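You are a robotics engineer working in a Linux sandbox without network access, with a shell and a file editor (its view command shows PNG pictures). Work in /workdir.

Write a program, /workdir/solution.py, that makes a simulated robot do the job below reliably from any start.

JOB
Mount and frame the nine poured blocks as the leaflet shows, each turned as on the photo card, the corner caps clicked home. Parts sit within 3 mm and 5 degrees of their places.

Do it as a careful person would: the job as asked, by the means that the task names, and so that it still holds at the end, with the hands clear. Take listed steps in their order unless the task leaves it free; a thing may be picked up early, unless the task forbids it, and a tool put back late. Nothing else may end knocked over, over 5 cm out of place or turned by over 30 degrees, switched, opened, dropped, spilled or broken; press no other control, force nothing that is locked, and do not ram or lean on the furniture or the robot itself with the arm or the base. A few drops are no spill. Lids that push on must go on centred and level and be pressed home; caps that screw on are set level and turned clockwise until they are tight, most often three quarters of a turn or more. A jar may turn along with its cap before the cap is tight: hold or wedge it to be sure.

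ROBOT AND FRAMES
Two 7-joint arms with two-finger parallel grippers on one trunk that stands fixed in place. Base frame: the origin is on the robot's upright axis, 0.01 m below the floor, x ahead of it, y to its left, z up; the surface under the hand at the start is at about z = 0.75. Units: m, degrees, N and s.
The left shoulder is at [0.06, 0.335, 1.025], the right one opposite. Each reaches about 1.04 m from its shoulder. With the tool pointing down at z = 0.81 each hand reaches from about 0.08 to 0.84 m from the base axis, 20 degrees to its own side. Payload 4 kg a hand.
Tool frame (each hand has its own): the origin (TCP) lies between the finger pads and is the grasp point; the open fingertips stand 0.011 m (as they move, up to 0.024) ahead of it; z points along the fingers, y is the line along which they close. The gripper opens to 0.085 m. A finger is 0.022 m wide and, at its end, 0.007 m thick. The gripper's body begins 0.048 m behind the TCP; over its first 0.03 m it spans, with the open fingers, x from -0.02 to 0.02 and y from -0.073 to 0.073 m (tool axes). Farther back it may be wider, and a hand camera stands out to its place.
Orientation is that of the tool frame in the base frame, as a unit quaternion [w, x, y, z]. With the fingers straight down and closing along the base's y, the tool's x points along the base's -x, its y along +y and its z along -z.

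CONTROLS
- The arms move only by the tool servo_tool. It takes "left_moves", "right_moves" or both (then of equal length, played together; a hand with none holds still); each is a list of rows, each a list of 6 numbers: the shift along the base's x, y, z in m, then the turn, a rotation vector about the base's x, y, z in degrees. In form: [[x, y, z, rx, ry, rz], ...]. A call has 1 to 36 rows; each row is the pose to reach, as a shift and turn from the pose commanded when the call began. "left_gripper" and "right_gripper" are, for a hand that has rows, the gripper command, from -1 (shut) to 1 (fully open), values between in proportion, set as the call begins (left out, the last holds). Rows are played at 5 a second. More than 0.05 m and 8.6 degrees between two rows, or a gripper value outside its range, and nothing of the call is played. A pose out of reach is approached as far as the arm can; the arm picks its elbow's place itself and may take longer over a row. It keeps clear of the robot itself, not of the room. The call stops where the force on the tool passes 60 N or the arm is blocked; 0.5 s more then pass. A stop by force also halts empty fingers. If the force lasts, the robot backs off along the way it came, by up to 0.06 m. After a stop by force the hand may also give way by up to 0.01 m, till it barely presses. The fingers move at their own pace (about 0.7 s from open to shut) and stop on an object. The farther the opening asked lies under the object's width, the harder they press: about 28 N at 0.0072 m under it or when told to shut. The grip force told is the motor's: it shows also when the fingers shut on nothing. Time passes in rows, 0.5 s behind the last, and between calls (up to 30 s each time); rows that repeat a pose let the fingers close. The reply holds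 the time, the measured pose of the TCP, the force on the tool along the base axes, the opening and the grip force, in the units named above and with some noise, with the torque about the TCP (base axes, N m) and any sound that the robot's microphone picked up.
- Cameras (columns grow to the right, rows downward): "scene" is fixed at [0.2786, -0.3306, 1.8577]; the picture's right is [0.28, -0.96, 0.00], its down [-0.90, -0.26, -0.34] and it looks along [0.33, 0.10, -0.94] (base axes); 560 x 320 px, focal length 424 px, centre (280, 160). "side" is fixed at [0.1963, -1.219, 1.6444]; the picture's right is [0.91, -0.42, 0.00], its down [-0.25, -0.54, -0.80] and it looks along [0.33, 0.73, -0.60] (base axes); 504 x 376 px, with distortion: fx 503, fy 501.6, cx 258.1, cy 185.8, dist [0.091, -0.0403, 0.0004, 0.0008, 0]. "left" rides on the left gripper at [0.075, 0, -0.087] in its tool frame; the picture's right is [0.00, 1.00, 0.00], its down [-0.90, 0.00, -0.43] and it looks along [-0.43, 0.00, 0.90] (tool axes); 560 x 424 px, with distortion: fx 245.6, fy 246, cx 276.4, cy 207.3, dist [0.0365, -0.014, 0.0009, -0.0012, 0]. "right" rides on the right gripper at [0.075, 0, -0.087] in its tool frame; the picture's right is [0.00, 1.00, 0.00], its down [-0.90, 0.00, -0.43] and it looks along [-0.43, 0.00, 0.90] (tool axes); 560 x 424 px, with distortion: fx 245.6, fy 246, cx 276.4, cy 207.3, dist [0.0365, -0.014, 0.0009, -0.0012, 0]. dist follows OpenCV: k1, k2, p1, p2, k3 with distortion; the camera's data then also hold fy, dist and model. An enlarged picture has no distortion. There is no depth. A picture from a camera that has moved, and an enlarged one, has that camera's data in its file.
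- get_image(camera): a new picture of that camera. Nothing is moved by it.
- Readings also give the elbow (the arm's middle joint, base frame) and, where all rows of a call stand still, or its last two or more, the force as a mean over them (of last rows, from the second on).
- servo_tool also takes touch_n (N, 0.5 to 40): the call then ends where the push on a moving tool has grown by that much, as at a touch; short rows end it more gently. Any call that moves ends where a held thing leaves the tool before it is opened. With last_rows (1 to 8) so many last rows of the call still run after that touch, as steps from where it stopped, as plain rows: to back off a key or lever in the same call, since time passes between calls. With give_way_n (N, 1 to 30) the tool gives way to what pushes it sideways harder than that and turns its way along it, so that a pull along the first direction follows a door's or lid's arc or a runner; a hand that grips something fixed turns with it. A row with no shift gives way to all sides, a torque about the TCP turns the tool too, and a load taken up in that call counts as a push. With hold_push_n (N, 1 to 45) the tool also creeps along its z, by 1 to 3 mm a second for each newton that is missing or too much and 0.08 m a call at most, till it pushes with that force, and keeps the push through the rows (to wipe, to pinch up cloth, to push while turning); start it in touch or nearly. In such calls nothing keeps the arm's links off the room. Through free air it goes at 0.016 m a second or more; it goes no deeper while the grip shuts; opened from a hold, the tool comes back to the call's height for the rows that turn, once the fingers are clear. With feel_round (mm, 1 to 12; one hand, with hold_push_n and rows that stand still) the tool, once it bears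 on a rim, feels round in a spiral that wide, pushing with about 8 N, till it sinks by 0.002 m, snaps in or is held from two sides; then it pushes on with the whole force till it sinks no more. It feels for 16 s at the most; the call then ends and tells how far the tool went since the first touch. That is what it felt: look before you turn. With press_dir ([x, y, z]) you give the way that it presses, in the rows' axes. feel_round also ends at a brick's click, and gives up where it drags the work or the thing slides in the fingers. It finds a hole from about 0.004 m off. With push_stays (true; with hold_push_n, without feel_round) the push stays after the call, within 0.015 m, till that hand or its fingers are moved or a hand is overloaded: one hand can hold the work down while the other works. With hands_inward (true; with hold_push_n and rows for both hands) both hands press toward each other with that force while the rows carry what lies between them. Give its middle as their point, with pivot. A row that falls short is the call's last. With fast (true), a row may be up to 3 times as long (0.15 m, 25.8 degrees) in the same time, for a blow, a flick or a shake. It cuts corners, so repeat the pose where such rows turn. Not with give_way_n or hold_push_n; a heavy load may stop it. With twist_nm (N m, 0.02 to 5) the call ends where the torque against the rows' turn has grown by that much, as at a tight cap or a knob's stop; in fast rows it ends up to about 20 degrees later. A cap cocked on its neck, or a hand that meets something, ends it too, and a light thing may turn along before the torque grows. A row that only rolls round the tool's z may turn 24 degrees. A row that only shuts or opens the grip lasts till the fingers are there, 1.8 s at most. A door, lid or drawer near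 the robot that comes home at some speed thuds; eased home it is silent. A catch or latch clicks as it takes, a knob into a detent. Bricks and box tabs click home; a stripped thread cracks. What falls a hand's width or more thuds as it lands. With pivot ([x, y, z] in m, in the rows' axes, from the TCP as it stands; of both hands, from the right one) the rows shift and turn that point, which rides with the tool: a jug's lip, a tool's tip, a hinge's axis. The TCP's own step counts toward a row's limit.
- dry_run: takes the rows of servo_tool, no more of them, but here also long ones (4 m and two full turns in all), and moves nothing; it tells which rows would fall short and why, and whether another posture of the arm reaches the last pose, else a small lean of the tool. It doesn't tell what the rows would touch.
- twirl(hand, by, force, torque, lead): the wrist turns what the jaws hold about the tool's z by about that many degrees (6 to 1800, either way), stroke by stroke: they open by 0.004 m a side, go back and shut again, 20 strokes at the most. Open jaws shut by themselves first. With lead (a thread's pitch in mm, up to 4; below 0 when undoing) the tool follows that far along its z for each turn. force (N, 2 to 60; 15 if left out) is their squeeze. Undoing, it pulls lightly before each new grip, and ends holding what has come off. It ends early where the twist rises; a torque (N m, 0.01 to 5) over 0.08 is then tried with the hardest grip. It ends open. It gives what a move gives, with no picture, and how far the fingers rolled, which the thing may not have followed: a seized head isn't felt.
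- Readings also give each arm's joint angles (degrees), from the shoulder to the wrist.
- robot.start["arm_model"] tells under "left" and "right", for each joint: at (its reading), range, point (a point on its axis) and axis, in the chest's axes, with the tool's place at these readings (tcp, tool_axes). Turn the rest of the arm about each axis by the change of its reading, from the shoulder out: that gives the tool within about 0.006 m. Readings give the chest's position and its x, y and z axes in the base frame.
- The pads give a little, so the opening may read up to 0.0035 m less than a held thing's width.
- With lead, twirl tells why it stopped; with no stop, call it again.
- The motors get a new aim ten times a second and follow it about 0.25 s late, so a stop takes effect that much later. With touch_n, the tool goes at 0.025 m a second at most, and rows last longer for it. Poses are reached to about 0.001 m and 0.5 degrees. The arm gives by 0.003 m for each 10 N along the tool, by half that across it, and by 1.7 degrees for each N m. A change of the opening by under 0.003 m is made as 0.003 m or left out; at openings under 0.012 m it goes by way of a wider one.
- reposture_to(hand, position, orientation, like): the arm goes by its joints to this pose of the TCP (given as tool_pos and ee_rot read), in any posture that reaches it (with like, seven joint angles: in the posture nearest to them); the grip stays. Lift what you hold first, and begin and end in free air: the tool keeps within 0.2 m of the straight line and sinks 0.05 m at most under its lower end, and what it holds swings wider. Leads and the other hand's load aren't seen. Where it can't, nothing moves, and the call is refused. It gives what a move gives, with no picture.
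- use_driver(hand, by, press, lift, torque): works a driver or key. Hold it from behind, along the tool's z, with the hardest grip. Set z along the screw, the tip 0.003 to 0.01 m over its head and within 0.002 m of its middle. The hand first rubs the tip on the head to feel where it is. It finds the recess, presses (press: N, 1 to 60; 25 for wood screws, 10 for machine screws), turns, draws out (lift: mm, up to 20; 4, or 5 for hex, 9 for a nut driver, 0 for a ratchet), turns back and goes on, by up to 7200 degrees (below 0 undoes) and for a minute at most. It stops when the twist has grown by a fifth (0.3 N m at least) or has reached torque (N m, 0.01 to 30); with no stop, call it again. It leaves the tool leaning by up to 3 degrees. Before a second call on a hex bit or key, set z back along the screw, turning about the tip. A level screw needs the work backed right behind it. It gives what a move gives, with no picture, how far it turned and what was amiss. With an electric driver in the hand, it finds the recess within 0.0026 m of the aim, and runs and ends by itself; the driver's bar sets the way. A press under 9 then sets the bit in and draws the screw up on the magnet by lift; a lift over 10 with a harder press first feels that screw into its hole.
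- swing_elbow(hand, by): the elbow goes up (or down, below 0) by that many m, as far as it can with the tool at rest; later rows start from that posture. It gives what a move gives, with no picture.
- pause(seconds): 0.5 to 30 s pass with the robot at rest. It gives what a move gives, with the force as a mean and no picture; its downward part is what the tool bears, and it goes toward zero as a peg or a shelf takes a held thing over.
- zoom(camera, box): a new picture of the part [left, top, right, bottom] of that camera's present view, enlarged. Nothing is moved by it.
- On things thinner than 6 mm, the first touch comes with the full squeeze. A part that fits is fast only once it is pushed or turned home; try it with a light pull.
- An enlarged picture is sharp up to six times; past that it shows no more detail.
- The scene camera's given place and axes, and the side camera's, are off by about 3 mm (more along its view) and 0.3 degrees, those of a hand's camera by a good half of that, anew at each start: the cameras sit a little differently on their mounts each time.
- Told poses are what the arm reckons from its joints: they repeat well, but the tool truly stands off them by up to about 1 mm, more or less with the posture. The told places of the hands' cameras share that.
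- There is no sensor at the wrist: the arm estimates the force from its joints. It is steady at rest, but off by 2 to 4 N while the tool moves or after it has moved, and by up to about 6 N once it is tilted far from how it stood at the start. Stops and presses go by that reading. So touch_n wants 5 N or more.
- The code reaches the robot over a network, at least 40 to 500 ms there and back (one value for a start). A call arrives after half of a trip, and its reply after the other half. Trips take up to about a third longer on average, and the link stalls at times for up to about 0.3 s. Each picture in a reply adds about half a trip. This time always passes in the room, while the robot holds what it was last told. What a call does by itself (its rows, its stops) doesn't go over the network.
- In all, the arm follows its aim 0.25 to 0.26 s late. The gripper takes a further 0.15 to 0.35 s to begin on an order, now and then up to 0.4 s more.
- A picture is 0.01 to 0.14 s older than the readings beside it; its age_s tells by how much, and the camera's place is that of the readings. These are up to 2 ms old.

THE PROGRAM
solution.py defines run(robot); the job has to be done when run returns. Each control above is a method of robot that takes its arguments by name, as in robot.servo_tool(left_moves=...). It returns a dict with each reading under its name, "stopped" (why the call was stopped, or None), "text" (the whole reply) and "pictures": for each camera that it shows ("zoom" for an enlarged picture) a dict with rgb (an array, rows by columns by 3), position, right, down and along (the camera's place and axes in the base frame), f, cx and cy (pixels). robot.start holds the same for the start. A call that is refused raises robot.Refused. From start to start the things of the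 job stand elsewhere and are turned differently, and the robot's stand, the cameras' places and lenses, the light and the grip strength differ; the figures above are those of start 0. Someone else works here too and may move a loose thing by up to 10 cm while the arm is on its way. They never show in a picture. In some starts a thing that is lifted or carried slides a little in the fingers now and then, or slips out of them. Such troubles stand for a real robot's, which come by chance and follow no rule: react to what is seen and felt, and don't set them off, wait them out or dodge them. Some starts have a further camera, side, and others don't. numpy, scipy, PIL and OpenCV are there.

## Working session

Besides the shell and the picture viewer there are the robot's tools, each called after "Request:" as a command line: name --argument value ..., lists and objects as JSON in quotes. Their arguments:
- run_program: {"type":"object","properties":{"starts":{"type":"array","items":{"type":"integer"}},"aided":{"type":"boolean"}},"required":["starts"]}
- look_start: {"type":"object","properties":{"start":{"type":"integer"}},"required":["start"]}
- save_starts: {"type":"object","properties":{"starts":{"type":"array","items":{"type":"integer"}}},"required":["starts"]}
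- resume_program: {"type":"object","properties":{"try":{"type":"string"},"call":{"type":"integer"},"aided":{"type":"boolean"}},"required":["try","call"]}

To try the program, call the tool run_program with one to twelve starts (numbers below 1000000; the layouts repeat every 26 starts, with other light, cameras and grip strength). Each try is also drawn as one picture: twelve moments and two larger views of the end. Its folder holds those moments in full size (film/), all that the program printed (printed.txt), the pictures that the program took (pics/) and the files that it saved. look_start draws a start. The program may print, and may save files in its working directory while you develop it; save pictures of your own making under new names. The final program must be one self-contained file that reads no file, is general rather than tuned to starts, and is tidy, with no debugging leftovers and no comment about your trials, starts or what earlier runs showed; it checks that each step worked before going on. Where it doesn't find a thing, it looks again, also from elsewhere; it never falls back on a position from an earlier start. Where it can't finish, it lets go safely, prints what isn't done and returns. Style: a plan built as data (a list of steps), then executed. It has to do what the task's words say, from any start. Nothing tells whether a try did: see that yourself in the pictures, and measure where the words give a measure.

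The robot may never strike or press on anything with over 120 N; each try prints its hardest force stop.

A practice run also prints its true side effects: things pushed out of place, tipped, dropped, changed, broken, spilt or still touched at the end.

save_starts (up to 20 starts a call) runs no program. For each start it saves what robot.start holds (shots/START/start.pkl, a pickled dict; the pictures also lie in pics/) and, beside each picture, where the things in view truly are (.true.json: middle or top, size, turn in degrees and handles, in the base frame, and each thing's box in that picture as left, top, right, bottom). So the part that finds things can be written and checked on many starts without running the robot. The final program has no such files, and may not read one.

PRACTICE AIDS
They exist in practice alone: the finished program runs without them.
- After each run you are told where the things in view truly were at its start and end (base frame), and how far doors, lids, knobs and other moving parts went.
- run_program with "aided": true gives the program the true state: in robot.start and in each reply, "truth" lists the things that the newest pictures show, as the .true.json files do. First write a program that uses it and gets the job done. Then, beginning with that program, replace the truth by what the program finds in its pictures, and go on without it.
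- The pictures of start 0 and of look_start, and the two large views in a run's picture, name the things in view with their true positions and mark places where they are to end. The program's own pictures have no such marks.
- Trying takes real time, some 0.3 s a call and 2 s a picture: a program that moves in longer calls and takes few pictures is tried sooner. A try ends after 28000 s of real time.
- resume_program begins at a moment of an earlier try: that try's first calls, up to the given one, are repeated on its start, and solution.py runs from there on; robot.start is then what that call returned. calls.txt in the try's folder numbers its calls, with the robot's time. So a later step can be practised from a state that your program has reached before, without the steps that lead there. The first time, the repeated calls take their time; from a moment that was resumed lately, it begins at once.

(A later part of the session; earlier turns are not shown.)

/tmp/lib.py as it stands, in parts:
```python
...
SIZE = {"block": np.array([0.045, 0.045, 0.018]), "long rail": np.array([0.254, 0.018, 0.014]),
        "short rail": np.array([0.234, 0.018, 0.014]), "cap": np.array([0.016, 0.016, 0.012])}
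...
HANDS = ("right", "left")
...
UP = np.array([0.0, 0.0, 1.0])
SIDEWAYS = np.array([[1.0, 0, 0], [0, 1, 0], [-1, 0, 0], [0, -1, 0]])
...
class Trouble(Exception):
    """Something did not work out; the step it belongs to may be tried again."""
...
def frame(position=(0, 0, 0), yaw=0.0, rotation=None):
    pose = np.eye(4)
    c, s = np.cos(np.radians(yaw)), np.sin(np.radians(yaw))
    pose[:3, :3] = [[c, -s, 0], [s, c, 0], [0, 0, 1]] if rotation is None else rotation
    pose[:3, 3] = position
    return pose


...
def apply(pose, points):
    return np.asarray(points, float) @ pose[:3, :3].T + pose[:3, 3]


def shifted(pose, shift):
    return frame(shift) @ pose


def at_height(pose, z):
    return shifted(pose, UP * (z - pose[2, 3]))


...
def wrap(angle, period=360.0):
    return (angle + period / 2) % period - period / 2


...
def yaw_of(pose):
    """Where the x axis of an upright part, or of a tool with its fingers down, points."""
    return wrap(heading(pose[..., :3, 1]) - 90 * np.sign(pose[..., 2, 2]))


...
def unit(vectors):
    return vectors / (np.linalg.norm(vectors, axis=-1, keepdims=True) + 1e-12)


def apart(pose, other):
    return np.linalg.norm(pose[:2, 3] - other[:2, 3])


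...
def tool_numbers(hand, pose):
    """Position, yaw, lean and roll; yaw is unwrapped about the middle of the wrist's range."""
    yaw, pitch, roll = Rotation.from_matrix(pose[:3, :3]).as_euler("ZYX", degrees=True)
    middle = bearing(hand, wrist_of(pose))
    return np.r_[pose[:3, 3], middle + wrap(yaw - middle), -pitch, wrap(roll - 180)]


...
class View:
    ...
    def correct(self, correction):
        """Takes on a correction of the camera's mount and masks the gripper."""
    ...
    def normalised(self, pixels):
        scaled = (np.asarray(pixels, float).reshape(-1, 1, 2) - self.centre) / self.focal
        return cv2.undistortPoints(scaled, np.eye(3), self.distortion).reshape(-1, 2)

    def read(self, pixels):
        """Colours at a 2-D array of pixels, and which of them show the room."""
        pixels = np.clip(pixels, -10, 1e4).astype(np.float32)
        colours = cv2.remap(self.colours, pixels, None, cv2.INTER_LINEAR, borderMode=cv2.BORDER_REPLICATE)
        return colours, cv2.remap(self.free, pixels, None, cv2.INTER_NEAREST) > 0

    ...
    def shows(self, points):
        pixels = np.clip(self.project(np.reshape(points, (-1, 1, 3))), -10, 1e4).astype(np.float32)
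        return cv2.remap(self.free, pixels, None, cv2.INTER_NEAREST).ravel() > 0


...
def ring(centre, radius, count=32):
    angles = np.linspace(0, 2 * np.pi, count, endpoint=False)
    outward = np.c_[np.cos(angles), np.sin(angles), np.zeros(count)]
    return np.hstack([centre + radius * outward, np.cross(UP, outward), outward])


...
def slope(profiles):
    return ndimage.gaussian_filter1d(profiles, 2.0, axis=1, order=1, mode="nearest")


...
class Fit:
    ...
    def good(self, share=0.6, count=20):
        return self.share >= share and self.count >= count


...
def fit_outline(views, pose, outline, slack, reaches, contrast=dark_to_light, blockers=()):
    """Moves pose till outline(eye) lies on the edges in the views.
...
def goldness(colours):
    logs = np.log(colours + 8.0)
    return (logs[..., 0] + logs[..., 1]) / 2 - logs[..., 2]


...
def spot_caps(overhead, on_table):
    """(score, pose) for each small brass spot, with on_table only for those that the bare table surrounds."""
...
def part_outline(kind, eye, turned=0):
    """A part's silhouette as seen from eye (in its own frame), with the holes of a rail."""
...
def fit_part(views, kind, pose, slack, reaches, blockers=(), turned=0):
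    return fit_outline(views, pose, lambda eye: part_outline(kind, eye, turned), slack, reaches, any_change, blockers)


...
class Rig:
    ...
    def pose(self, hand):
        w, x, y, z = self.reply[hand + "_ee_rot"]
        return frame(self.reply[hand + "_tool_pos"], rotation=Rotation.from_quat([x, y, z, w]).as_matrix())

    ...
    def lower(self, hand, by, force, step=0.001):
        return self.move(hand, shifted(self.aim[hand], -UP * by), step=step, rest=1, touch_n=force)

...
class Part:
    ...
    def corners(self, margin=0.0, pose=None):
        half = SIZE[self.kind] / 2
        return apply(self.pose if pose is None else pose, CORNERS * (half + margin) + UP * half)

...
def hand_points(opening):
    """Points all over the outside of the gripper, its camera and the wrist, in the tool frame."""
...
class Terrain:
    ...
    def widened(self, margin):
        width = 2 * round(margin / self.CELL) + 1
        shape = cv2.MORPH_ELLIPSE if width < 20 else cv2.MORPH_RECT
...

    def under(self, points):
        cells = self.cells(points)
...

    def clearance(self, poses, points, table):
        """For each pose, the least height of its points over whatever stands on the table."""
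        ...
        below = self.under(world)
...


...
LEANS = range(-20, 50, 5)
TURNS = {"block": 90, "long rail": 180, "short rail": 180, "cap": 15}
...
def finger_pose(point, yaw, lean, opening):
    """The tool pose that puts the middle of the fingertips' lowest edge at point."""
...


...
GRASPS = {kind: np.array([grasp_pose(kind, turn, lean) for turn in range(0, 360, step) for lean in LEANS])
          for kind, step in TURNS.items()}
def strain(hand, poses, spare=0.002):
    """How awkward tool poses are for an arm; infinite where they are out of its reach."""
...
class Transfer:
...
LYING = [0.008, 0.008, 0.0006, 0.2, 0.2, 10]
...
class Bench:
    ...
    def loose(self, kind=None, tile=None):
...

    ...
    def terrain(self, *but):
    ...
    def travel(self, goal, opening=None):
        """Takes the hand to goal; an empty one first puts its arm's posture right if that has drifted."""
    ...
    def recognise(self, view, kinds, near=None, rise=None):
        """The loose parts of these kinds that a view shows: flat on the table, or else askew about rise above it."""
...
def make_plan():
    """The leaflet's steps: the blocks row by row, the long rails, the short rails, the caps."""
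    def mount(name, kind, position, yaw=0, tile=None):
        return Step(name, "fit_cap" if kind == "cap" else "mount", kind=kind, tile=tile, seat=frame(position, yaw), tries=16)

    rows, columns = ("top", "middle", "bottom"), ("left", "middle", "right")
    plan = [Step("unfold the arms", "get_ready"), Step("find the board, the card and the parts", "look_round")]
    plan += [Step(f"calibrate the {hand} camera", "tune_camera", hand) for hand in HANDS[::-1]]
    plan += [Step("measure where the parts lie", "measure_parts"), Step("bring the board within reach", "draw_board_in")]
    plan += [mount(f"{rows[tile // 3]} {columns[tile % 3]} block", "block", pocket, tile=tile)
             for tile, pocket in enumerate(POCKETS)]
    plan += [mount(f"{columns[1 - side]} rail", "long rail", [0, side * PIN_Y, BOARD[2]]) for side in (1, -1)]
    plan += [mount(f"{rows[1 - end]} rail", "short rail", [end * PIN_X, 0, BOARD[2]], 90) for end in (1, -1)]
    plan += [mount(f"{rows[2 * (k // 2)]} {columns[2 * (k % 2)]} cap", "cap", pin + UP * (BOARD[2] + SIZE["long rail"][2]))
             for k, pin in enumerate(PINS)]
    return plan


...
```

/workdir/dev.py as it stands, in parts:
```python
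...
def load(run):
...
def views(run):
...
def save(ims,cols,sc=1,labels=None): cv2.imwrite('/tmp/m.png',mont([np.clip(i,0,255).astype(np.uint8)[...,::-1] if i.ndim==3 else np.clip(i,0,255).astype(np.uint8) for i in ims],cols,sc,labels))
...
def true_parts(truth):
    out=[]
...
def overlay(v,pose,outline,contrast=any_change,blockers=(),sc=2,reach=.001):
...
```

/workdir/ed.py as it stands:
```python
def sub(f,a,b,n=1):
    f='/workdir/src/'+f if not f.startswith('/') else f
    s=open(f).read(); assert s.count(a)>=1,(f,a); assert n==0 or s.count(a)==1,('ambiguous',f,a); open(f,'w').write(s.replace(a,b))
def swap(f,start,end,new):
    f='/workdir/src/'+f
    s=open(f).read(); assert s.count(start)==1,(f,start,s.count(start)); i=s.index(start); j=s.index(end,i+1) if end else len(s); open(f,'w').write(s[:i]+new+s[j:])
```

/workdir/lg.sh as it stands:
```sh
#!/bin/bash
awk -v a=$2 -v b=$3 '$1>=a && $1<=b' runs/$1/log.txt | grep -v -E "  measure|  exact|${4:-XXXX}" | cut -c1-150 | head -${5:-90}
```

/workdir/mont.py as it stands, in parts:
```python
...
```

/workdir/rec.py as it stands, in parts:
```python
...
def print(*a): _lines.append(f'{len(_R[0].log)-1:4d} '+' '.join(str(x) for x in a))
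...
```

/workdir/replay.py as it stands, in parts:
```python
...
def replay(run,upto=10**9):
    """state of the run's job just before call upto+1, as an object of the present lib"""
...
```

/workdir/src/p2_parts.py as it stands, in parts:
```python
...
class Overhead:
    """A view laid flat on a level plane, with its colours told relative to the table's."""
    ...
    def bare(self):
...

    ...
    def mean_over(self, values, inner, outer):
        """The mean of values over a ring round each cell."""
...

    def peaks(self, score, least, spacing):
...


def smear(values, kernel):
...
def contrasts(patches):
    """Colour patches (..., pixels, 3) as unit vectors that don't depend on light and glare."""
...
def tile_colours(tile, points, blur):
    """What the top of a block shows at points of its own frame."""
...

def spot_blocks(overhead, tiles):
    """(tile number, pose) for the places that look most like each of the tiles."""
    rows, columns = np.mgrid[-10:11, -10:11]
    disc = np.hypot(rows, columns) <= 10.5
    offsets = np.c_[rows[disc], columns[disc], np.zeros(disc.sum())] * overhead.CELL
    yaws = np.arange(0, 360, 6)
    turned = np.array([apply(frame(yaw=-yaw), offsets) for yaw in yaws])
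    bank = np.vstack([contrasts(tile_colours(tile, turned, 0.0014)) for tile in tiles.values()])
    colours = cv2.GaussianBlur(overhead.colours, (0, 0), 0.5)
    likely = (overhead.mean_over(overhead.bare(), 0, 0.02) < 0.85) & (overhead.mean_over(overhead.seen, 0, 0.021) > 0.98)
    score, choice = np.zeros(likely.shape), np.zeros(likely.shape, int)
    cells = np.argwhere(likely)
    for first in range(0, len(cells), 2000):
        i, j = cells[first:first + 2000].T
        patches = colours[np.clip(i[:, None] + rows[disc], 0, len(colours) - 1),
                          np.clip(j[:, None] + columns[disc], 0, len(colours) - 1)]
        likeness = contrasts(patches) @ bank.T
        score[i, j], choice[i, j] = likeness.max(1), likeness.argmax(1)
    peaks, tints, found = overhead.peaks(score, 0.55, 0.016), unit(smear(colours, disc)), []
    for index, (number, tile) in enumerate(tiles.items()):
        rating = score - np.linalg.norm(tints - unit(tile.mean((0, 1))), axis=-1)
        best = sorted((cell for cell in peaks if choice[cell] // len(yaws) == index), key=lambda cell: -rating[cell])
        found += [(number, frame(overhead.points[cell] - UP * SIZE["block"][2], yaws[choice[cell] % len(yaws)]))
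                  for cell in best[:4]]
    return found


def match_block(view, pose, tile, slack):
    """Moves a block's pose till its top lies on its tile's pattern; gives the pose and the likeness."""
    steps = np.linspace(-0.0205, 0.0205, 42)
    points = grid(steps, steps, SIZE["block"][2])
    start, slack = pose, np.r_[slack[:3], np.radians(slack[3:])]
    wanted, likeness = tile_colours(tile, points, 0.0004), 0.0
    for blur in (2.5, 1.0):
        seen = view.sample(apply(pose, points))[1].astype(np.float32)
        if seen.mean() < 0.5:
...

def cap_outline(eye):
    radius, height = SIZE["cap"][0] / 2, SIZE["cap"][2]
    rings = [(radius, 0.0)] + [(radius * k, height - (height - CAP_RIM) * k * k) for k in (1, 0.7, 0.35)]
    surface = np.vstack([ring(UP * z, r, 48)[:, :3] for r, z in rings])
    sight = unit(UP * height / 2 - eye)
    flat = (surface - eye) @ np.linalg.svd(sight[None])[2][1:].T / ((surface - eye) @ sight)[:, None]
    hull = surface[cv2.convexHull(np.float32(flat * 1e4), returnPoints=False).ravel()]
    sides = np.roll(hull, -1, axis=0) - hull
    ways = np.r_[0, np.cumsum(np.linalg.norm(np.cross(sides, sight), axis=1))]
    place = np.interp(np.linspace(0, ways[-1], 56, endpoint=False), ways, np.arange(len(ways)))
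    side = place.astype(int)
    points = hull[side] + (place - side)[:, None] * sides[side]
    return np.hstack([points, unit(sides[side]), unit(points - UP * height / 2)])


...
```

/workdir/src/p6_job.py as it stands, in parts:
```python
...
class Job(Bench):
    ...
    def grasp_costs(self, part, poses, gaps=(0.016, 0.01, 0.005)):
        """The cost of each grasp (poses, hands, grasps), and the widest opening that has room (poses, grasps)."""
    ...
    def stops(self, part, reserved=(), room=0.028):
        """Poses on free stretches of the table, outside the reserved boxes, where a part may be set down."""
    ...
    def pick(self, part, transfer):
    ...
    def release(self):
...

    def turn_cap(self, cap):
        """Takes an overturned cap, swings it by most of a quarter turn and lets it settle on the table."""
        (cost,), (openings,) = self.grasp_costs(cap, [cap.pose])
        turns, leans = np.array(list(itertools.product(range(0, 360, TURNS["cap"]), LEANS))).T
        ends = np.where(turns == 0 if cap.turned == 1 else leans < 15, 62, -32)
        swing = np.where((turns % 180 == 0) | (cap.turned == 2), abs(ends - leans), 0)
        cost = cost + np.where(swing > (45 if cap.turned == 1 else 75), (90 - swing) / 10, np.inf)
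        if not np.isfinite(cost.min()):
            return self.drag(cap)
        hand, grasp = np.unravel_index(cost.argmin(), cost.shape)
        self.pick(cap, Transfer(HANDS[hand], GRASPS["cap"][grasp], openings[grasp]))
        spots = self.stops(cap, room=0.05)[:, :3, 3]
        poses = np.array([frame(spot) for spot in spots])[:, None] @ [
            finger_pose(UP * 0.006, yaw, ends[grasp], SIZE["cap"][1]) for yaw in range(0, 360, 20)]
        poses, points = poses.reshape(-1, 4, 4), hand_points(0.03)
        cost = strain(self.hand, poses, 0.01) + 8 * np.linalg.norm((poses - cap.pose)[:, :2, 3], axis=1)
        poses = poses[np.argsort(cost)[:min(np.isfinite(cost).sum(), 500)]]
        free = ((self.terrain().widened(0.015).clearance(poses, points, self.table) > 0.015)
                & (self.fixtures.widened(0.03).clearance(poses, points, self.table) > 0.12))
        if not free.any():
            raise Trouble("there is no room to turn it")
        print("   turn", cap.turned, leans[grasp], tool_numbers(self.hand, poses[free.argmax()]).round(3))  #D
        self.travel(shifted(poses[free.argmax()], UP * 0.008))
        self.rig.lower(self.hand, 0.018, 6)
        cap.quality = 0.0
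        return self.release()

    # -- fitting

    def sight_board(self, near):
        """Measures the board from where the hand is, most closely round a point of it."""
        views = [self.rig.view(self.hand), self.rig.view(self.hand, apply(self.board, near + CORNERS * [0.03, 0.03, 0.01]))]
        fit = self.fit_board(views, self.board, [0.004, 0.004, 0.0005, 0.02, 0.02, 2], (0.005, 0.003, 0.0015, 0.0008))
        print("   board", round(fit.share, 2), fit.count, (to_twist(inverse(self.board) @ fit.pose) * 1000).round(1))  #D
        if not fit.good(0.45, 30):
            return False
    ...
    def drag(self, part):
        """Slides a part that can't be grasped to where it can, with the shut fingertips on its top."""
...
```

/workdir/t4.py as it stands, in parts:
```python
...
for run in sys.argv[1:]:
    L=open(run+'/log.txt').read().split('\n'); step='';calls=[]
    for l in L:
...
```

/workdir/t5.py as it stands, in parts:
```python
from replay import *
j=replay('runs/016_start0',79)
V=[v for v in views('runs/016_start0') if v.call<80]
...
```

View /tmp/m.png

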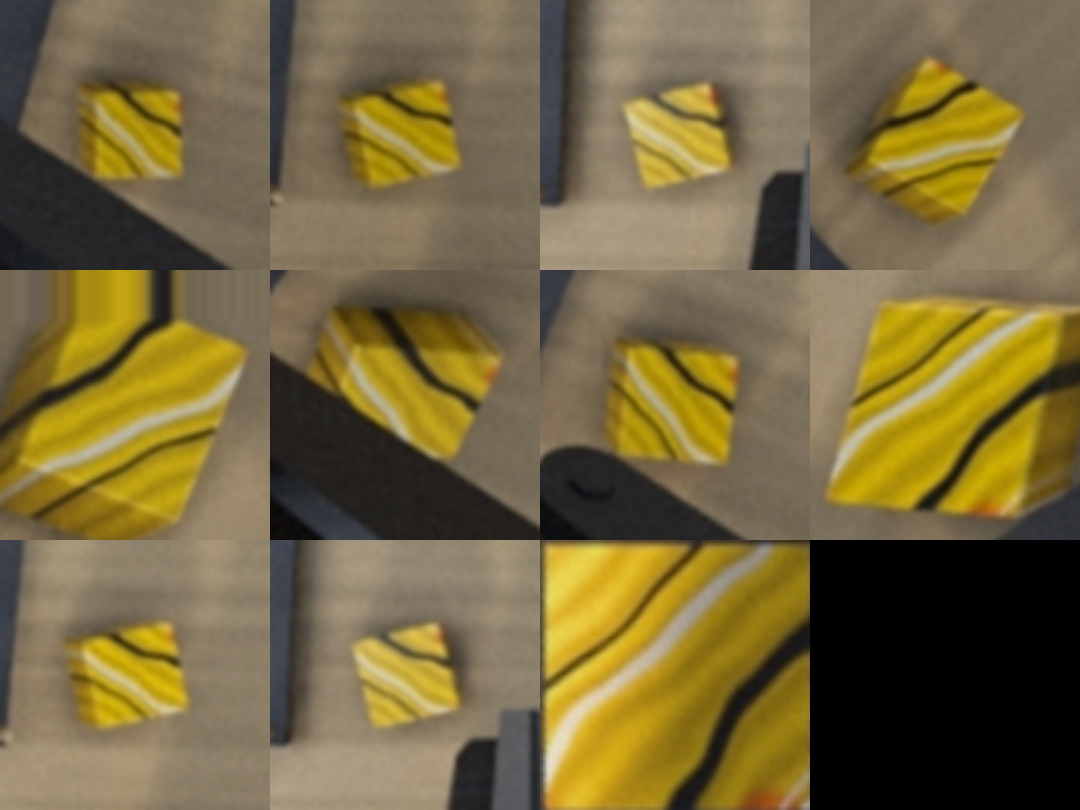

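```bash
cd /workdir && python3 - <<'E'
from ed import *
f='p2_parts.py'
swap(f,'def spot_blocks(','def match_block(','''def spot_blocks(overhead, tiles):
    """(tile number, pose) for the places that are most like each of the tiles in pattern and tint."""
    rows, columns = np.mgrid[-10:11, -10:11]
    disc = np.hypot(rows, columns) <= 10.5
    offsets = np.c_[rows[disc], columns[disc], np.zeros(disc.sum())] * overhead.CELL
    ramps = np.float32(unit(offsets[:, :2].T))

    def pattern(patches):
        return contrasts(patches - ramps.T @ (ramps @ patches))

    yaws = np.arange(0, 360, 6)
    turned = np.array([apply(frame(yaw=-yaw), offsets) for yaw in yaws])
    bank = np.vstack([pattern(tile_colours(tile, turned, 0.0014)) for tile in tiles.values()])
    colours = cv2.GaussianBlur(overhead.colours, (0, 0), 0.5)
    cells = np.argwhere((overhead.mean_over(overhead.bare(), 0, 0.02) < 0.85)
                        & (overhead.mean_over(overhead.seen, 0, 0.021) > 0.98))
    score, choice = np.zeros((2, *overhead.seen.shape, len(tiles)))
    for first in range(0, len(cells), 2000):
        i, j = cells[first:first + 2000].T
        patches = colours[np.clip(i[:, None] + rows[disc], 0, len(colours) - 1),
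                          np.clip(j[:, None] + columns[disc], 0, len(colours) - 1)]
        likeness = (pattern(patches) @ bank.T).reshape(len(i), len(tiles), -1)
        score[i, j], choice[i, j] = likeness.max(2), yaws[likeness.argmax(2)]
    tints, found = unit(smear(colours, disc)), []
    for index, (number, tile) in enumerate(tiles.items()):
        rating = score[..., index] - np.linalg.norm(tints - unit(tile.mean((0, 1))), axis=-1)
        found += [(number, frame(overhead.points[cell] - UP * SIZE["block"][2], choice[cell][index]))
                  for cell in overhead.peaks(rating, 0.4, 0.008)[:3]]
        RATINGS.extend(rating[cell] for cell in overhead.peaks(rating, 0.4, 0.008)[:3])
    return found


RATINGS = []
''')
E
cat > mkds.py <<'E'
from replay import *
D=[]
for run in ['runs/016_start0','runs/016_start14','runs/015_start36','runs/015_start37','runs/015_start39']:
    L=open(run+'/log.txt').read().split('\n')
    a=[int(l.split()[0]) for l in L if 'measure where' in l][0]
    b=min(int(l.split()[0]) for l in L if l.strip() and l.split()[0].isdigit() and int(l.split()[0])>a+10)
    j=replay(run,b); j.rig.robot=None
    V=[v for v in views(run) if a<v.call<=b]
    for v in V: v.correct(j.rig.correction[v.hand])
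    D.append((run,j,V))
pickle.dump(D,open('/tmp/ds.pkl','wb'))
E
python3 mkds.py
cat > t6.py <<'E'
from dev import *
import time
D=pickle.load(open('/tmp/ds.pkl','rb')); good=[];bad=[];t0=time.time();n=0
for run,j,V in D:
    for v in V:
        tiles=dict(enumerate(j.tiles)); lib.RATINGS.clear()
        c=spot_blocks(Overhead(v,j.table+.018),tiles); n+=len(c)
        for q in true_parts(v.truth):
            if q.kind!='block' or not v.shows(q.corners()).all(): continue
            r=[(s,apart(q.pose,p)<.004 and abs(wrap(yaw_of(p)-yaw_of(q.pose)))<8) for s,(t,p) in zip(lib.RATINGS,c) if t==q.tile]
            if r and r[0][1]: good.append(r[0][0]); bad+=[x[0] for x in r[1:2]]
            else: print(run,v.call,q.tile,q.pose[:2,3],r)
print(len(good),np.sort(good)[:10],np.sort(bad)[-10:],n,time.time()-t0)
E
python3 t6.py | head -30
```

```text
runs/016_start0 64 6 [ 0.567 -0.446] [(np.float64(0.905454833060503), np.False_), (np.float64(0.44036799669265747), np.False_), (np.float64(0.4116043299436569), np.False_)]
runs/016_start14 62 6 [ 0.72  -0.498] [(np.float64(0.9553282065317035), np.False_), (np.float64(0.7184870168566704), np.False_), (np.float64(0.48876546509563923), np.False_)]
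runs/016_start14 64 5 [ 0.563 -0.381] [(np.float64(0.9309999104589224), np.False_), (np.float64(0.41925524175167084), np.False_)]
runs/015_start36 62 5 [ 0.68  -0.516] [(np.float64(0.9174674265086651), np.False_), (np.float64(0.4433799088001251), np.False_), (np.float64(0.4093364328145981), np.False_)]
runs/015_start36 64 8 [ 0.535 -0.514] [(np.float64(0.9213311225175858), np.False_), (np.float64(0.4105046116746962), np.False_)]
runs/015_start36 73 0 [ 0.818 -0.325] [(np.float64(0.6210255846381187), np.False_), (np.float64(0.5324873179197311), np.False_), (np.float64(0.4226551949977875), np.False_)]
runs/015_start37 70 6 [ 0.637 -0.311] [(np.float64(0.6846779212355614), np.False_), (np.float64(0.6838848097249866), np.False_), (np.float64(0.6055065244436264), np.False_)]
134 [0.468 0.525 0.621 0.701 0.701 0.721 0.73  0.753 0.76  0.765] [0.642 0.646 0.647 0.65  0.692 0.707 0.709 0.74  0.741 0.798] 727 40.5121169090271
```

```bash
cd /workdir && python3 - <<'E'
from ed import *
sub('p2_parts.py','''        RATINGS.extend(rating[cell] for cell in overhead.peaks(rating, 0.4, 0.008)[:3])
''','')
sub('p2_parts.py','RATINGS = []\n','')
E
cat > t6.py <<'E'
from dev import *
import time
D=pickle.load(open('/tmp/ds.pkl','rb'));t0=time.time();n=0
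for run,j,V in D:
    for v in V:
        j.hand=v.hand; j.phantoms=[]
        F=j.recognise(v,['block'])
        for q in true_parts(v.truth):
            if q.kind!='block' or not v.shows(q.corners()).all(): continue
            r=[(round(p.quality,2),round(apart(q.pose,p.pose)*1000,1),round(wrap(yaw_of(p.pose)-yaw_of(q.pose)))) for p in F if p.tile==q.tile]; n+=1
            if len(r)!=1 or r[0][1]>2.5 or abs(r[0][2])>4: print(run,v.call,q.tile,q.pose[:2,3],[list(map(float,x)) for x in r])
print(n,time.time()-t0)
E
python3 t6.py | head -30
```

```text
runs/016_start14 62 0 [ 0.583 -0.478] [[0.81, 2.9, 0.0]]
runs/016_start14 62 6 [ 0.72  -0.498] [[0.78, 3.1, -1.0]]
runs/016_start14 64 0 [ 0.583 -0.478] [[0.87, 3.1, 0.0]]
runs/016_start14 66 8 [ 0.502 -0.244] []
runs/015_start36 60 2 [ 0.672 -0.304] [[0.69, 3.4, -5.0]]
runs/015_start36 62 2 [ 0.672 -0.304] [[0.75, 2.7, 0.0]]
runs/015_start36 62 4 [ 0.623 -0.391] [[0.58, 2.6, 1.0]]
runs/015_start36 62 5 [ 0.68  -0.516] [[0.79, 3.6, -1.0]]
runs/015_start37 70 6 [ 0.637 -0.311] []
runs/015_start39 60 5 [ 0.645 -0.249] []
runs/015_start39 66 4 [ 0.532 -0.384] []
runs/015_start39 73 5 [ 0.645 -0.249] [[0.77, 2.6, 1.0]]
141 63.48478293418884
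```

```bash
cd /workdir && python3 - <<'E'
from ed import *
swap('p6_job.py','    def turn_cap(','    # -- fitting','''    def turn_cap(self, cap):
        """Takes an overturned cap, swings it by most of a quarter turn and lets it settle on the table."""
        (cost,), (openings,) = self.grasp_costs(cap, [cap.pose])
        turns, leans = np.array(list(itertools.product(range(0, 360, TURNS["cap"]), LEANS))).T
        ends = leans + (np.where(turns == 0, 60, -60) if cap.turned == 1 else np.where(leans < 15, 77, -77))
        across = (turns % 180 == 0) | (cap.turned == 2)
        cost = cost + np.where(across & (ends >= -32) & (ends <= 62), (ends / 35) ** 2, np.inf)
        if not np.isfinite(cost.min()):
            return self.drag(cap)
        hand, grasp = np.unravel_index(cost.argmin(), cost.shape)
        poses = (self.stops(cap, room=0.05)[:, None] @ [finger_pose(UP * 0.006, yaw, ends[grasp], SIZE["cap"][1])
                                                        for yaw in range(0, 360, 20)]).reshape(-1, 4, 4)
        cost = strain(HANDS[hand], poses, 0.01) + 12 * np.linalg.norm((poses - cap.pose)[:, :2, 3], axis=1)
        cost[self.terrain(cap).widened(0.015).clearance(poses, hand_points(0.03), self.table) < 0.015] = np.inf
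        cost[self.fixtures.widened(0.03).clearance(poses, hand_points(0.03), self.table) < 0.1] = np.inf
        if not np.isfinite(cost).any():
            raise Trouble("there is no room to turn it")
        print("   turn", cap.turned, HANDS[hand], leans[grasp], np.isfinite(cost).sum(), tool_numbers(HANDS[hand], poses[cost.argmin()]).round(3))  #D
        self.pick(cap, Transfer(HANDS[hand], GRASPS["cap"][grasp], openings[grasp]))
        self.travel(shifted(poses[cost.argmin()], UP * 0.008))
        self.rig.lower(self.hand, 0.018, 6)
        cap.quality = 0.0
        return self.release()

''')
E
cat > t8.py <<'E'
from dev import *
D=pickle.load(open('/tmp/ds.pkl','rb'))
class Stop(Exception): pass
def stop(*a): raise Stop
for run,j,V in D:
    j.pick=stop; j.drag=lambda c: print('drag')
    for cap in j.loose('cap')[:2]:
        for t,yaw in ((2,0),(1,0),(1,180)):
            cap.turned=t; cap.pose=frame(cap.pose[:3,3],yaw); print(run[-2:],cap.pose[:2,3],yaw,end='')
            try: j.turn_cap(cap)
            except Stop: pass
            except Trouble as e: print(e)
E
time python3 t8.py | head -40
```

```text
t0 [0.597 0.196] 0   turn 2 right 45 591 [  0.622   0.2     0.782 180.    -32.      0.   ]
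t0 [0.597 0.196] 0   turn 1 left -20 92 [ 0.622  0.194  0.781 60.    40.     0.   ]
t0 [0.597 0.196] 180   turn 1 right 30 623 [  0.623   0.2     0.782 180.    -30.      0.   ]
t0 [0.567 0.303] 0   turn 2 left -20 4 [ 0.673  0.286  0.778 80.    57.     0.   ]
t0 [0.567 0.303] 0   turn 1 left -20 83 [ 0.672  0.269  0.781 60.    40.     0.   ]
t0 [0.567 0.303] 180   turn 1 right 40 727 [  0.452   0.275   0.782 180.    -20.      0.   ]
14 [0.719 0.37 ] 0   turn 2 left -20 34 [ 0.748  0.386  0.777 80.    57.     0.   ]
14 [0.719 0.37 ] 0   turn 1 left -5 40 [ 0.723  0.362  0.777 80.    55.     0.   ]
14 [0.719 0.37 ] 180drag
14 [0.65  0.353] 0   turn 2 left -20 27 [ 0.698  0.436  0.777 80.    57.     0.   ]
14 [0.65  0.353] 0   turn 1 left -15 86 [ 0.698  0.441  0.779 80.    45.     0.   ]
14 [0.65  0.353] 180drag
36 [0.409 0.056] 0   turn 2 right -20 125 [  0.411   0.066   0.761 140.     57.     -0.   ]
36 [0.409 0.056] 0   turn 1 left -20 264 [ 0.422  0.044  0.764 60.    40.     0.   ]
36 [0.409 0.056] 180   turn 1 right -15 324 [  0.407   0.069   0.764 140.     45.      0.   ]
36 [0.572 0.509] 0   turn 2 left -20 50 [  0.723   0.214   0.761 -80.     57.     -0.   ]
36 [0.572 0.509] 0   turn 1 left -20 217 [  0.472   0.581   0.764 -60.     40.      0.   ]
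36 [0.572 0.509] 180   turn 1 left -15 164 [  0.47    0.583   0.764 -60.     45.      0.   ]
37 [0.469 0.488] 0   turn 2 left -20 84 [  0.607   0.488   0.777 120.     57.     -0.   ]
37 [0.469 0.488] 0   turn 1 left -20 286 [  0.501   0.418   0.78  100.     40.      0.   ]
37 [0.469 0.488] 180drag
37 [0.53 0.5 ] 0   turn 2 left -20 96 [  0.557   0.488   0.777 120.     57.     -0.   ]
37 [0.53 0.5 ] 0   turn 1 left -20 301 [  0.551   0.493   0.78  100.     40.      0.   ]
37 [0.53 0.5 ] 180   turn 1 left -10 165 [  0.556   0.49    0.779 120.     50.      0.   ]
39 [0.736 0.425] 0   turn 2 left 45 1624 [   0.749    0.422    0.772 -100.     -32.      -0.   ]
39 [0.736 0.425] 0   turn 1 left 0 107 [ 0.747  0.41   0.767 80.    60.     0.   ]
39 [0.736 0.425] 180drag
39 [0.74  0.339] 0   turn 2 left 45 1641 [   0.699    0.347    0.772 -100.     -32.      -0.   ]
39 [0.74  0.339] 0   turn 1 left 0 103 [  0.653   0.36    0.767 100.     60.      0.   ]
39 [0.74  0.339] 180drag
real	0m5.215s
user	0m5.013s
sys	0m0.404s
```

```bash
cd /workdir && python3 - <<'E'
from ed import *
sub('p6_job.py','''        ends = leans + (np.where(turns == 0, 60, -60) if cap.turned == 1 else np.where(leans < 15, 77, -77))
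        across = (turns % 180 == 0) | (cap.turned == 2)
        cost = cost + np.where(across & (ends >= -32) & (ends <= 62), (ends / 35) ** 2, np.inf)
''','''        wanted = leans + (np.where(turns == 0, 60, -60) if cap.turned == 1 else np.where(leans < 15, 77, -77))
        ends = np.clip(wanted, -32, 62)
        cost = cost + np.where((turns % 180 == 0) | (cap.turned == 2), (ends / 35) ** 2 + abs(wanted - ends) / 4, np.inf)
''')
E
time python3 t8.py | grep ' 180 ' | head -40; ./lg.sh 016_start14 79 200 'hole|grip' 50
```

```text
t0 [0.597 0.196] 180   turn 1 right 30 623 [  0.623   0.2     0.782 180.    -30.      0.   ]
t0 [0.567 0.303] 180   turn 1 right 40 727 [  0.452   0.275   0.782 180.    -20.      0.   ]
14 [0.719 0.37 ] 180   turn 1 left 20 681 [   0.724    0.372    0.781 -100.     -32.      -0.   ]
14 [0.65  0.353] 180   turn 1 left 15 643 [  0.701   0.447   0.781 -80.    -32.      0.   ]
36 [0.409 0.056] 180   turn 1 right -15 324 [  0.407   0.069   0.764 140.     45.      0.   ]
36 [0.572 0.509] 180   turn 1 left -15 164 [  0.47    0.583   0.764 -60.     45.      0.   ]
37 [0.469 0.488] 180   turn 1 left 5 1240 [  0.452   0.497   0.781 -60.    -32.      0.   ]
37 [0.53 0.5 ] 180   turn 1 left -10 165 [  0.556   0.49    0.779 120.     50.      0.   ]
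39 [0.736 0.425] 180   turn 1 left 25 1624 [   0.749    0.422    0.772 -100.     -32.      -0.   ]
39 [0.74  0.339] 180   turn 1 left 20 1641 [   0.699    0.347    0.772 -100.     -32.      -0.   ]
  79    confirm 0 0.96 54 [ 0.   0.3  0.1 -0.3 -0.2  0.1]
  79 upright: knock it over
  83    turn 2 -20 [ 0.747  0.434  0.775 80.    62.     0.   ]
  93 cap: [0.753 0.453] 0 0.65 [([0.753, 0.453, 0.757], 90), ([0.459, 0.354, 0.755], 0)]
  95    confirm 0 0.59 33 [ -0.2   0.6  -0.   -0.1   0.1 -36.5]
  95 trouble: it isn't where it was
  97 cap: [0.72 0.37] 0 0.79 [([0.753, 0.453, 0.757], 90), ([0.459, 0.354, 0.755], 0)]
  99    confirm 0 0.96 54 [ 0.2  0.2  0.1 -0.2 -0.4  0.2]
  99 upright: knock it over
 103    turn 2 -20 [   0.34    -0.095    0.775 -160.      62.       0.   ]
 114 cap: [ 0.323 -0.104] 0 0.7 [([0.753, 0.453, 0.757], 90), ([0.459, 0.354, 0.755], 0)]
 116    confirm 1 0.91 51 [  1.   -0.1   0.1  -0.   -0.6 297.3]
 116 trouble: it lies another way round
 116 cap: [ 0.324 -0.104] 1 0.7 [([0.753, 0.453, 0.757], 90), ([0.459, 0.354, 0.755], 0)]
 119    confirm 1 1.0 56 [-1.4 -0.   0.4  0.  -0.4  8.6]
 122    turn 1 -20 [  0.34    0.095   0.775 160.     62.      0.   ]
 130 cap: [0.326 0.099] 0 0.8 [([0.753, 0.453, 0.757], 90), ([0.459, 0.354, 0.755], 0)]
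 132    confirm 0 0.98 55 [-0.2  0.3  0.2  0.3 -0.3  1.6]
 132 upright: knock it over
 137    turn 2 -20 [   0.34    -0.095    0.775 -160.      62.       0.   ]
 147 cap: [ 0.322 -0.104] 0 0.67 [([0.753, 0.453, 0.757], 90), ([0.459, 0.354, 0.755], 0)]
 149    confirm 1 0.91 51 [  1.1   0.    0.1  -0.   -0.5 290.1]
 149 trouble: it lies another way round
 149 cap: [ 0.323 -0.104] 1 0.67 [([0.753, 0.453, 0.757], 90), ([0.459, 0.354, 0.755], 0)]
 152    confirm 1 1.0 56 [-1.5  0.2  0.4  0.  -0.5  7.6]
 155    turn 1 -20 [  0.34    0.095   0.775 160.     62.      0.   ]
 163 cap: [0.325 0.1  ] 0 0.78 [([0.753, 0.453, 0.757], 90), ([0.459, 0.354, 0.755], 0)]
 165    confirm 0 0.98 55 [-0.2  0.2  0.1  0.1 -0.2  0.8]
 165 upright: knock it over
 170    turn 2 -20 [   0.34    -0.095    0.775 -160.      62.       0.   ]
 180 cap: [ 0.322 -0.102] 0 0.68 [([0.753, 0.453, 0.757], 90), ([0.459, 0.354, 0.755], 0)]
 182    confirm 1 0.91 51 [  0.8   0.2   0.1   0.1  -0.5 427. ]
 182 trouble: it lies another way round
 182 cap: [ 0.322 -0.102] 1 0.68 [([0.753, 0.453, 0.757], 90), ([0.459, 0.354, 0.755], 0)]
 187    confirm 1 1.0 56 [-1.7 -0.   0.5  0.  -0.5  7. ]
 190    turn 1 -20 [  0.34    0.095   0.775 160.     62.      0.   ]
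 200 cap: [0.325 0.099] 0 0.78 [([0.753, 0.453, 0.757], 90), ([0.459, 0.354, 0.755], 0)]
real	0m5.792s
user	0m5.544s
sys	0m0.455s
```

```bash
cd /workdir && cat > t9.py <<'E'
from replay import *
import time
run='runs/016_start14'
j=replay(run,94)
V={v.call:v for v in views(run)}
for v in V.values(): v.correct(j.rig.correction[v.hand])
cap=min(j.loose('cap'),key=lambda c:np.linalg.norm(c.pose[:2,3]-[.753,.453])); print(cap.pose[:3,3])
v=V[95]; slack=np.multiply(LYING,[0.5, 0.5, 0.5, 0.7, 0.7, 0.3]); R=[]; t0=time.time()
for sh in [np.zeros(3),*SIDEWAYS*.002]:
  for other, yaw in [(0, 0)] + [(1, yaw) for yaw in range(0, 360, 30)]:
    f=fit_part([v],'cap',shifted(cap.pose@frame(yaw=yaw),sh),np.r_[slack[:5],15],(0.004, 0.002, 0.001),turned=other); R.append((f.share,other,sh,f))
R.sort(key=lambda r:-r[0]); print(time.time()-t0)
for r in R[:6]: print(r[:3],r[3].pose[:3,3],yaw_of(r[3].pose))
ims=[overlay(v,r[3].pose,lambda e:part_outline('cap',e,r[1]),sc=1) for r in R[:2]]
v=V[97]; ims.append(v.rgb)
o=Overhead(v,j.table+.0065,cap.pose[:3,3],.26)
for s,p in spot_caps(o,True): f=fit_part([v],'cap',at_height(p,j.table),LYING,(.004,.002)); print(s,p[:2,3],f.share,f.count,(j.fixtures.under(ring(p[:3,3],.02)[:,:3])>0).mean())
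print([(s,p[:2,3]) for s,p in spot_caps(o,False)])
save(ims,3,.8)
E
python3 t9.py | head -30
```

```text
[0.7529 0.453  0.7489]
0.4991917610168457
(0.5892857142857143, 1, array([0.   , 0.002, 0.   ])) [0.7547 0.4539 0.7488] -6.045421528936515
(0.5892857142857143, 1, array([ 0.   , -0.002,  0.   ])) [0.7528 0.4524 0.7489] -98.96643076895768
(0.5714285714285714, 1, array([0., 0., 0.])) [0.7547 0.4539 0.7488] -8.436779138784232
(0.5714285714285714, 1, array([0., 0., 0.])) [0.7529 0.4542 0.7489] 173.50079702305118
(0.5714285714285714, 1, array([-0.002,  0.   ,  0.   ])) [0.7528 0.4523 0.7489] -98.61284062579058
(0.5535714285714286, 1, array([-0.002,  0.   ,  0.   ])) [0.753  0.4534 0.7488] 76.99564409398448
0.46855026 [0.8309 0.243 ] 1.0 56 0.0
0.46652612 [0.7189 0.371 ] 1.0 56 0.0
0.42132112 [0.7529 0.453 ] 0.9107142857142857 51 0.0
[(0.49999985, array([0.5669, 0.609 ])), (0.49883565, array([0.5249, 0.605 ])), (0.49883285, array([0.5649, 0.651 ])), (0.4860847, array([0.5629, 0.693 ])), (0.46855026, array([0.8309, 0.243 ])), (0.46652612, array([0.7189, 0.371 ])), (0.42132112, array([0.7529, 0.453 ]))]
```

View /tmp/m.png

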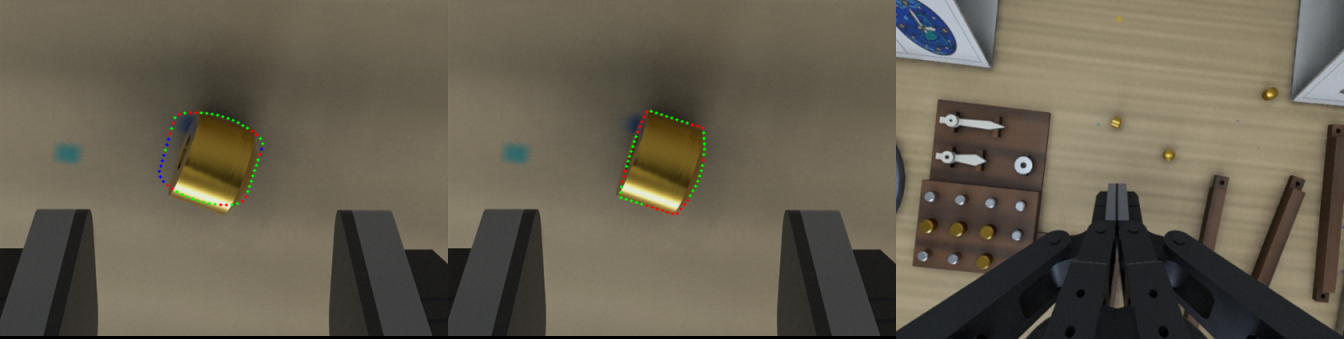

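```bash
cd /workdir && python3 - <<'E'
from ed import *
sub('p2_parts.py','''def cap_outline(eye):
''','''def cap_outline(eye):
    """A cap's silhouette; seen aslant its underside mirrors the table, and is left out."""
''')
sub('p2_parts.py','''    return np.hstack([points, unit(sides[side]), unit(points - UP * height / 2)])
''','''    rows = np.hstack([points, unit(sides[side]), unit(points - UP * height / 2)])
    return rows[points[:, 2] > 1e-4] if -0.7 < unit(eye)[2] < 0 else rows
''')
E
cat > t9.py <<'E'
from replay import *
import time
run='runs/016_start14'
j=replay(run,94)
V={v.call:v for v in views(run)}
for v in V.values(): v.correct(j.rig.correction[v.hand])
ims=[]
def gold(c): return -slope(goldness(c))*0.25
for call in (95,116,119,149,152,182,187,79,99,132):
  v=V[call]; slack=np.multiply(LYING,[0.5, 0.5, 0.5, 0.7, 0.7, 0.3])
  d=v.pose[:3,:3]@np.r_[v.normalised([[280,212]])[0],1]; p=v.eye+d*(j.table+.006-v.eye[2])/d[2]; pose=frame(p-UP*.006)
  for con in (any_change,gold):
    R=[]
    for other, yaw in [(0, 0)] + [(1, yaw) for yaw in range(0, 360, 20)]:
        f=fit_outline([v],pose@frame(yaw=yaw),lambda e:part_outline('cap',e,other),np.r_[slack[:5],15],(0.004, 0.002, 0.001),con); R.append((f.share,other,f))
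    up=R[0][0]; R.sort(key=lambda r:-r[0])
    print(call,round(up,2),[(round(r[0],2),r[1],round(yaw_of(r[2].pose))) for r in R[:5]])
    r=R[0]; ims.append(overlay(v,r[2].pose,lambda e:part_outline('cap',e,r[1]),con,sc=1)[110:310,180:380])
save(ims,6)
E
python3 t9.py | head -30
```

```text
95 0.45 [(0.54, 1, -94), (0.53, 1, -100), (0.52, 1, 79), (0.52, 1, 79), (0.51, 1, -92)]
95 0.25 [(0.84, 1, -101), (0.84, 1, -101), (0.84, 1, -100), (0.66, 1, 81), (0.64, 1, 81)]
116 0.34 [(0.91, 1, 20), (0.91, 1, 21), (0.88, 1, 21), (0.82, 1, -159), (0.77, 1, -159)]
116 0.3 [(0.93, 1, 21), (0.91, 1, 21), (0.91, 1, 21), (0.79, 1, -157), (0.69, 1, -161)]
119 0.46 [(1.0, 1, 22), (1.0, 1, 22), (1.0, 1, 22), (0.68, 1, 29), (0.56, 1, -158)]
119 0.36 [(0.98, 1, 22), (0.98, 1, 22), (0.96, 1, 21), (0.77, 1, 26), (0.59, 1, -159)]
149 0.34 [(0.91, 1, 19), (0.91, 1, 19), (0.86, 1, 20), (0.82, 1, -161), (0.79, 1, -160)]
149 0.27 [(0.95, 1, 19), (0.95, 1, 19), (0.95, 1, 19), (0.77, 1, -159), (0.74, 1, -162)]
152 0.38 [(1.0, 1, 20), (1.0, 1, 20), (1.0, 1, 20), (1.0, 1, -160), (0.57, 1, -150)]
152 0.38 [(0.98, 1, 20), (0.98, 1, 20), (0.98, 1, 20), (0.97, 1, -160), (0.97, 1, -160)]
182 0.38 [(0.91, 1, 21), (0.91, 1, 22), (0.89, 1, 22), (0.79, 1, -159), (0.72, 1, -158)]
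182 0.3 [(0.95, 1, 22), (0.95, 1, 22), (0.93, 1, 22), (0.79, 1, -157), (0.74, 1, 26)]
187 0.48 [(1.0, 1, 22), (1.0, 1, 23), (1.0, 1, 23), (0.69, 1, -157), (0.61, 1, 31)]
187 0.38 [(0.96, 1, 22), (0.96, 1, 22), (0.96, 1, 23), (0.77, 1, 28), (0.65, 1, -158)]
79 0.96 [(0.96, 0, 44), (0.62, 1, -168), (0.58, 1, -174), (0.56, 1, 173), (0.5, 1, 30)]
79 0.89 [(0.89, 0, -8), (0.49, 1, 179), (0.49, 1, -144), (0.47, 1, 173), (0.46, 1, -158)]
99 0.29 [(0.62, 1, -167), (0.58, 1, -173), (0.56, 1, 175), (0.51, 1, 160), (0.45, 1, 28)]
99 0.88 [(0.88, 0, -8), (0.51, 1, 179), (0.51, 1, -154), (0.5, 1, 174), (0.49, 1, 165)]
132 0.95 [(0.95, 0, -2), (0.58, 1, -126), (0.58, 1, -124), (0.56, 1, -112), (0.55, 1, -40)]
132 0.91 [(0.91, 0, 0), (0.56, 1, -134), (0.49, 1, -143), (0.45, 1, 92), (0.44, 1, -115)]
```

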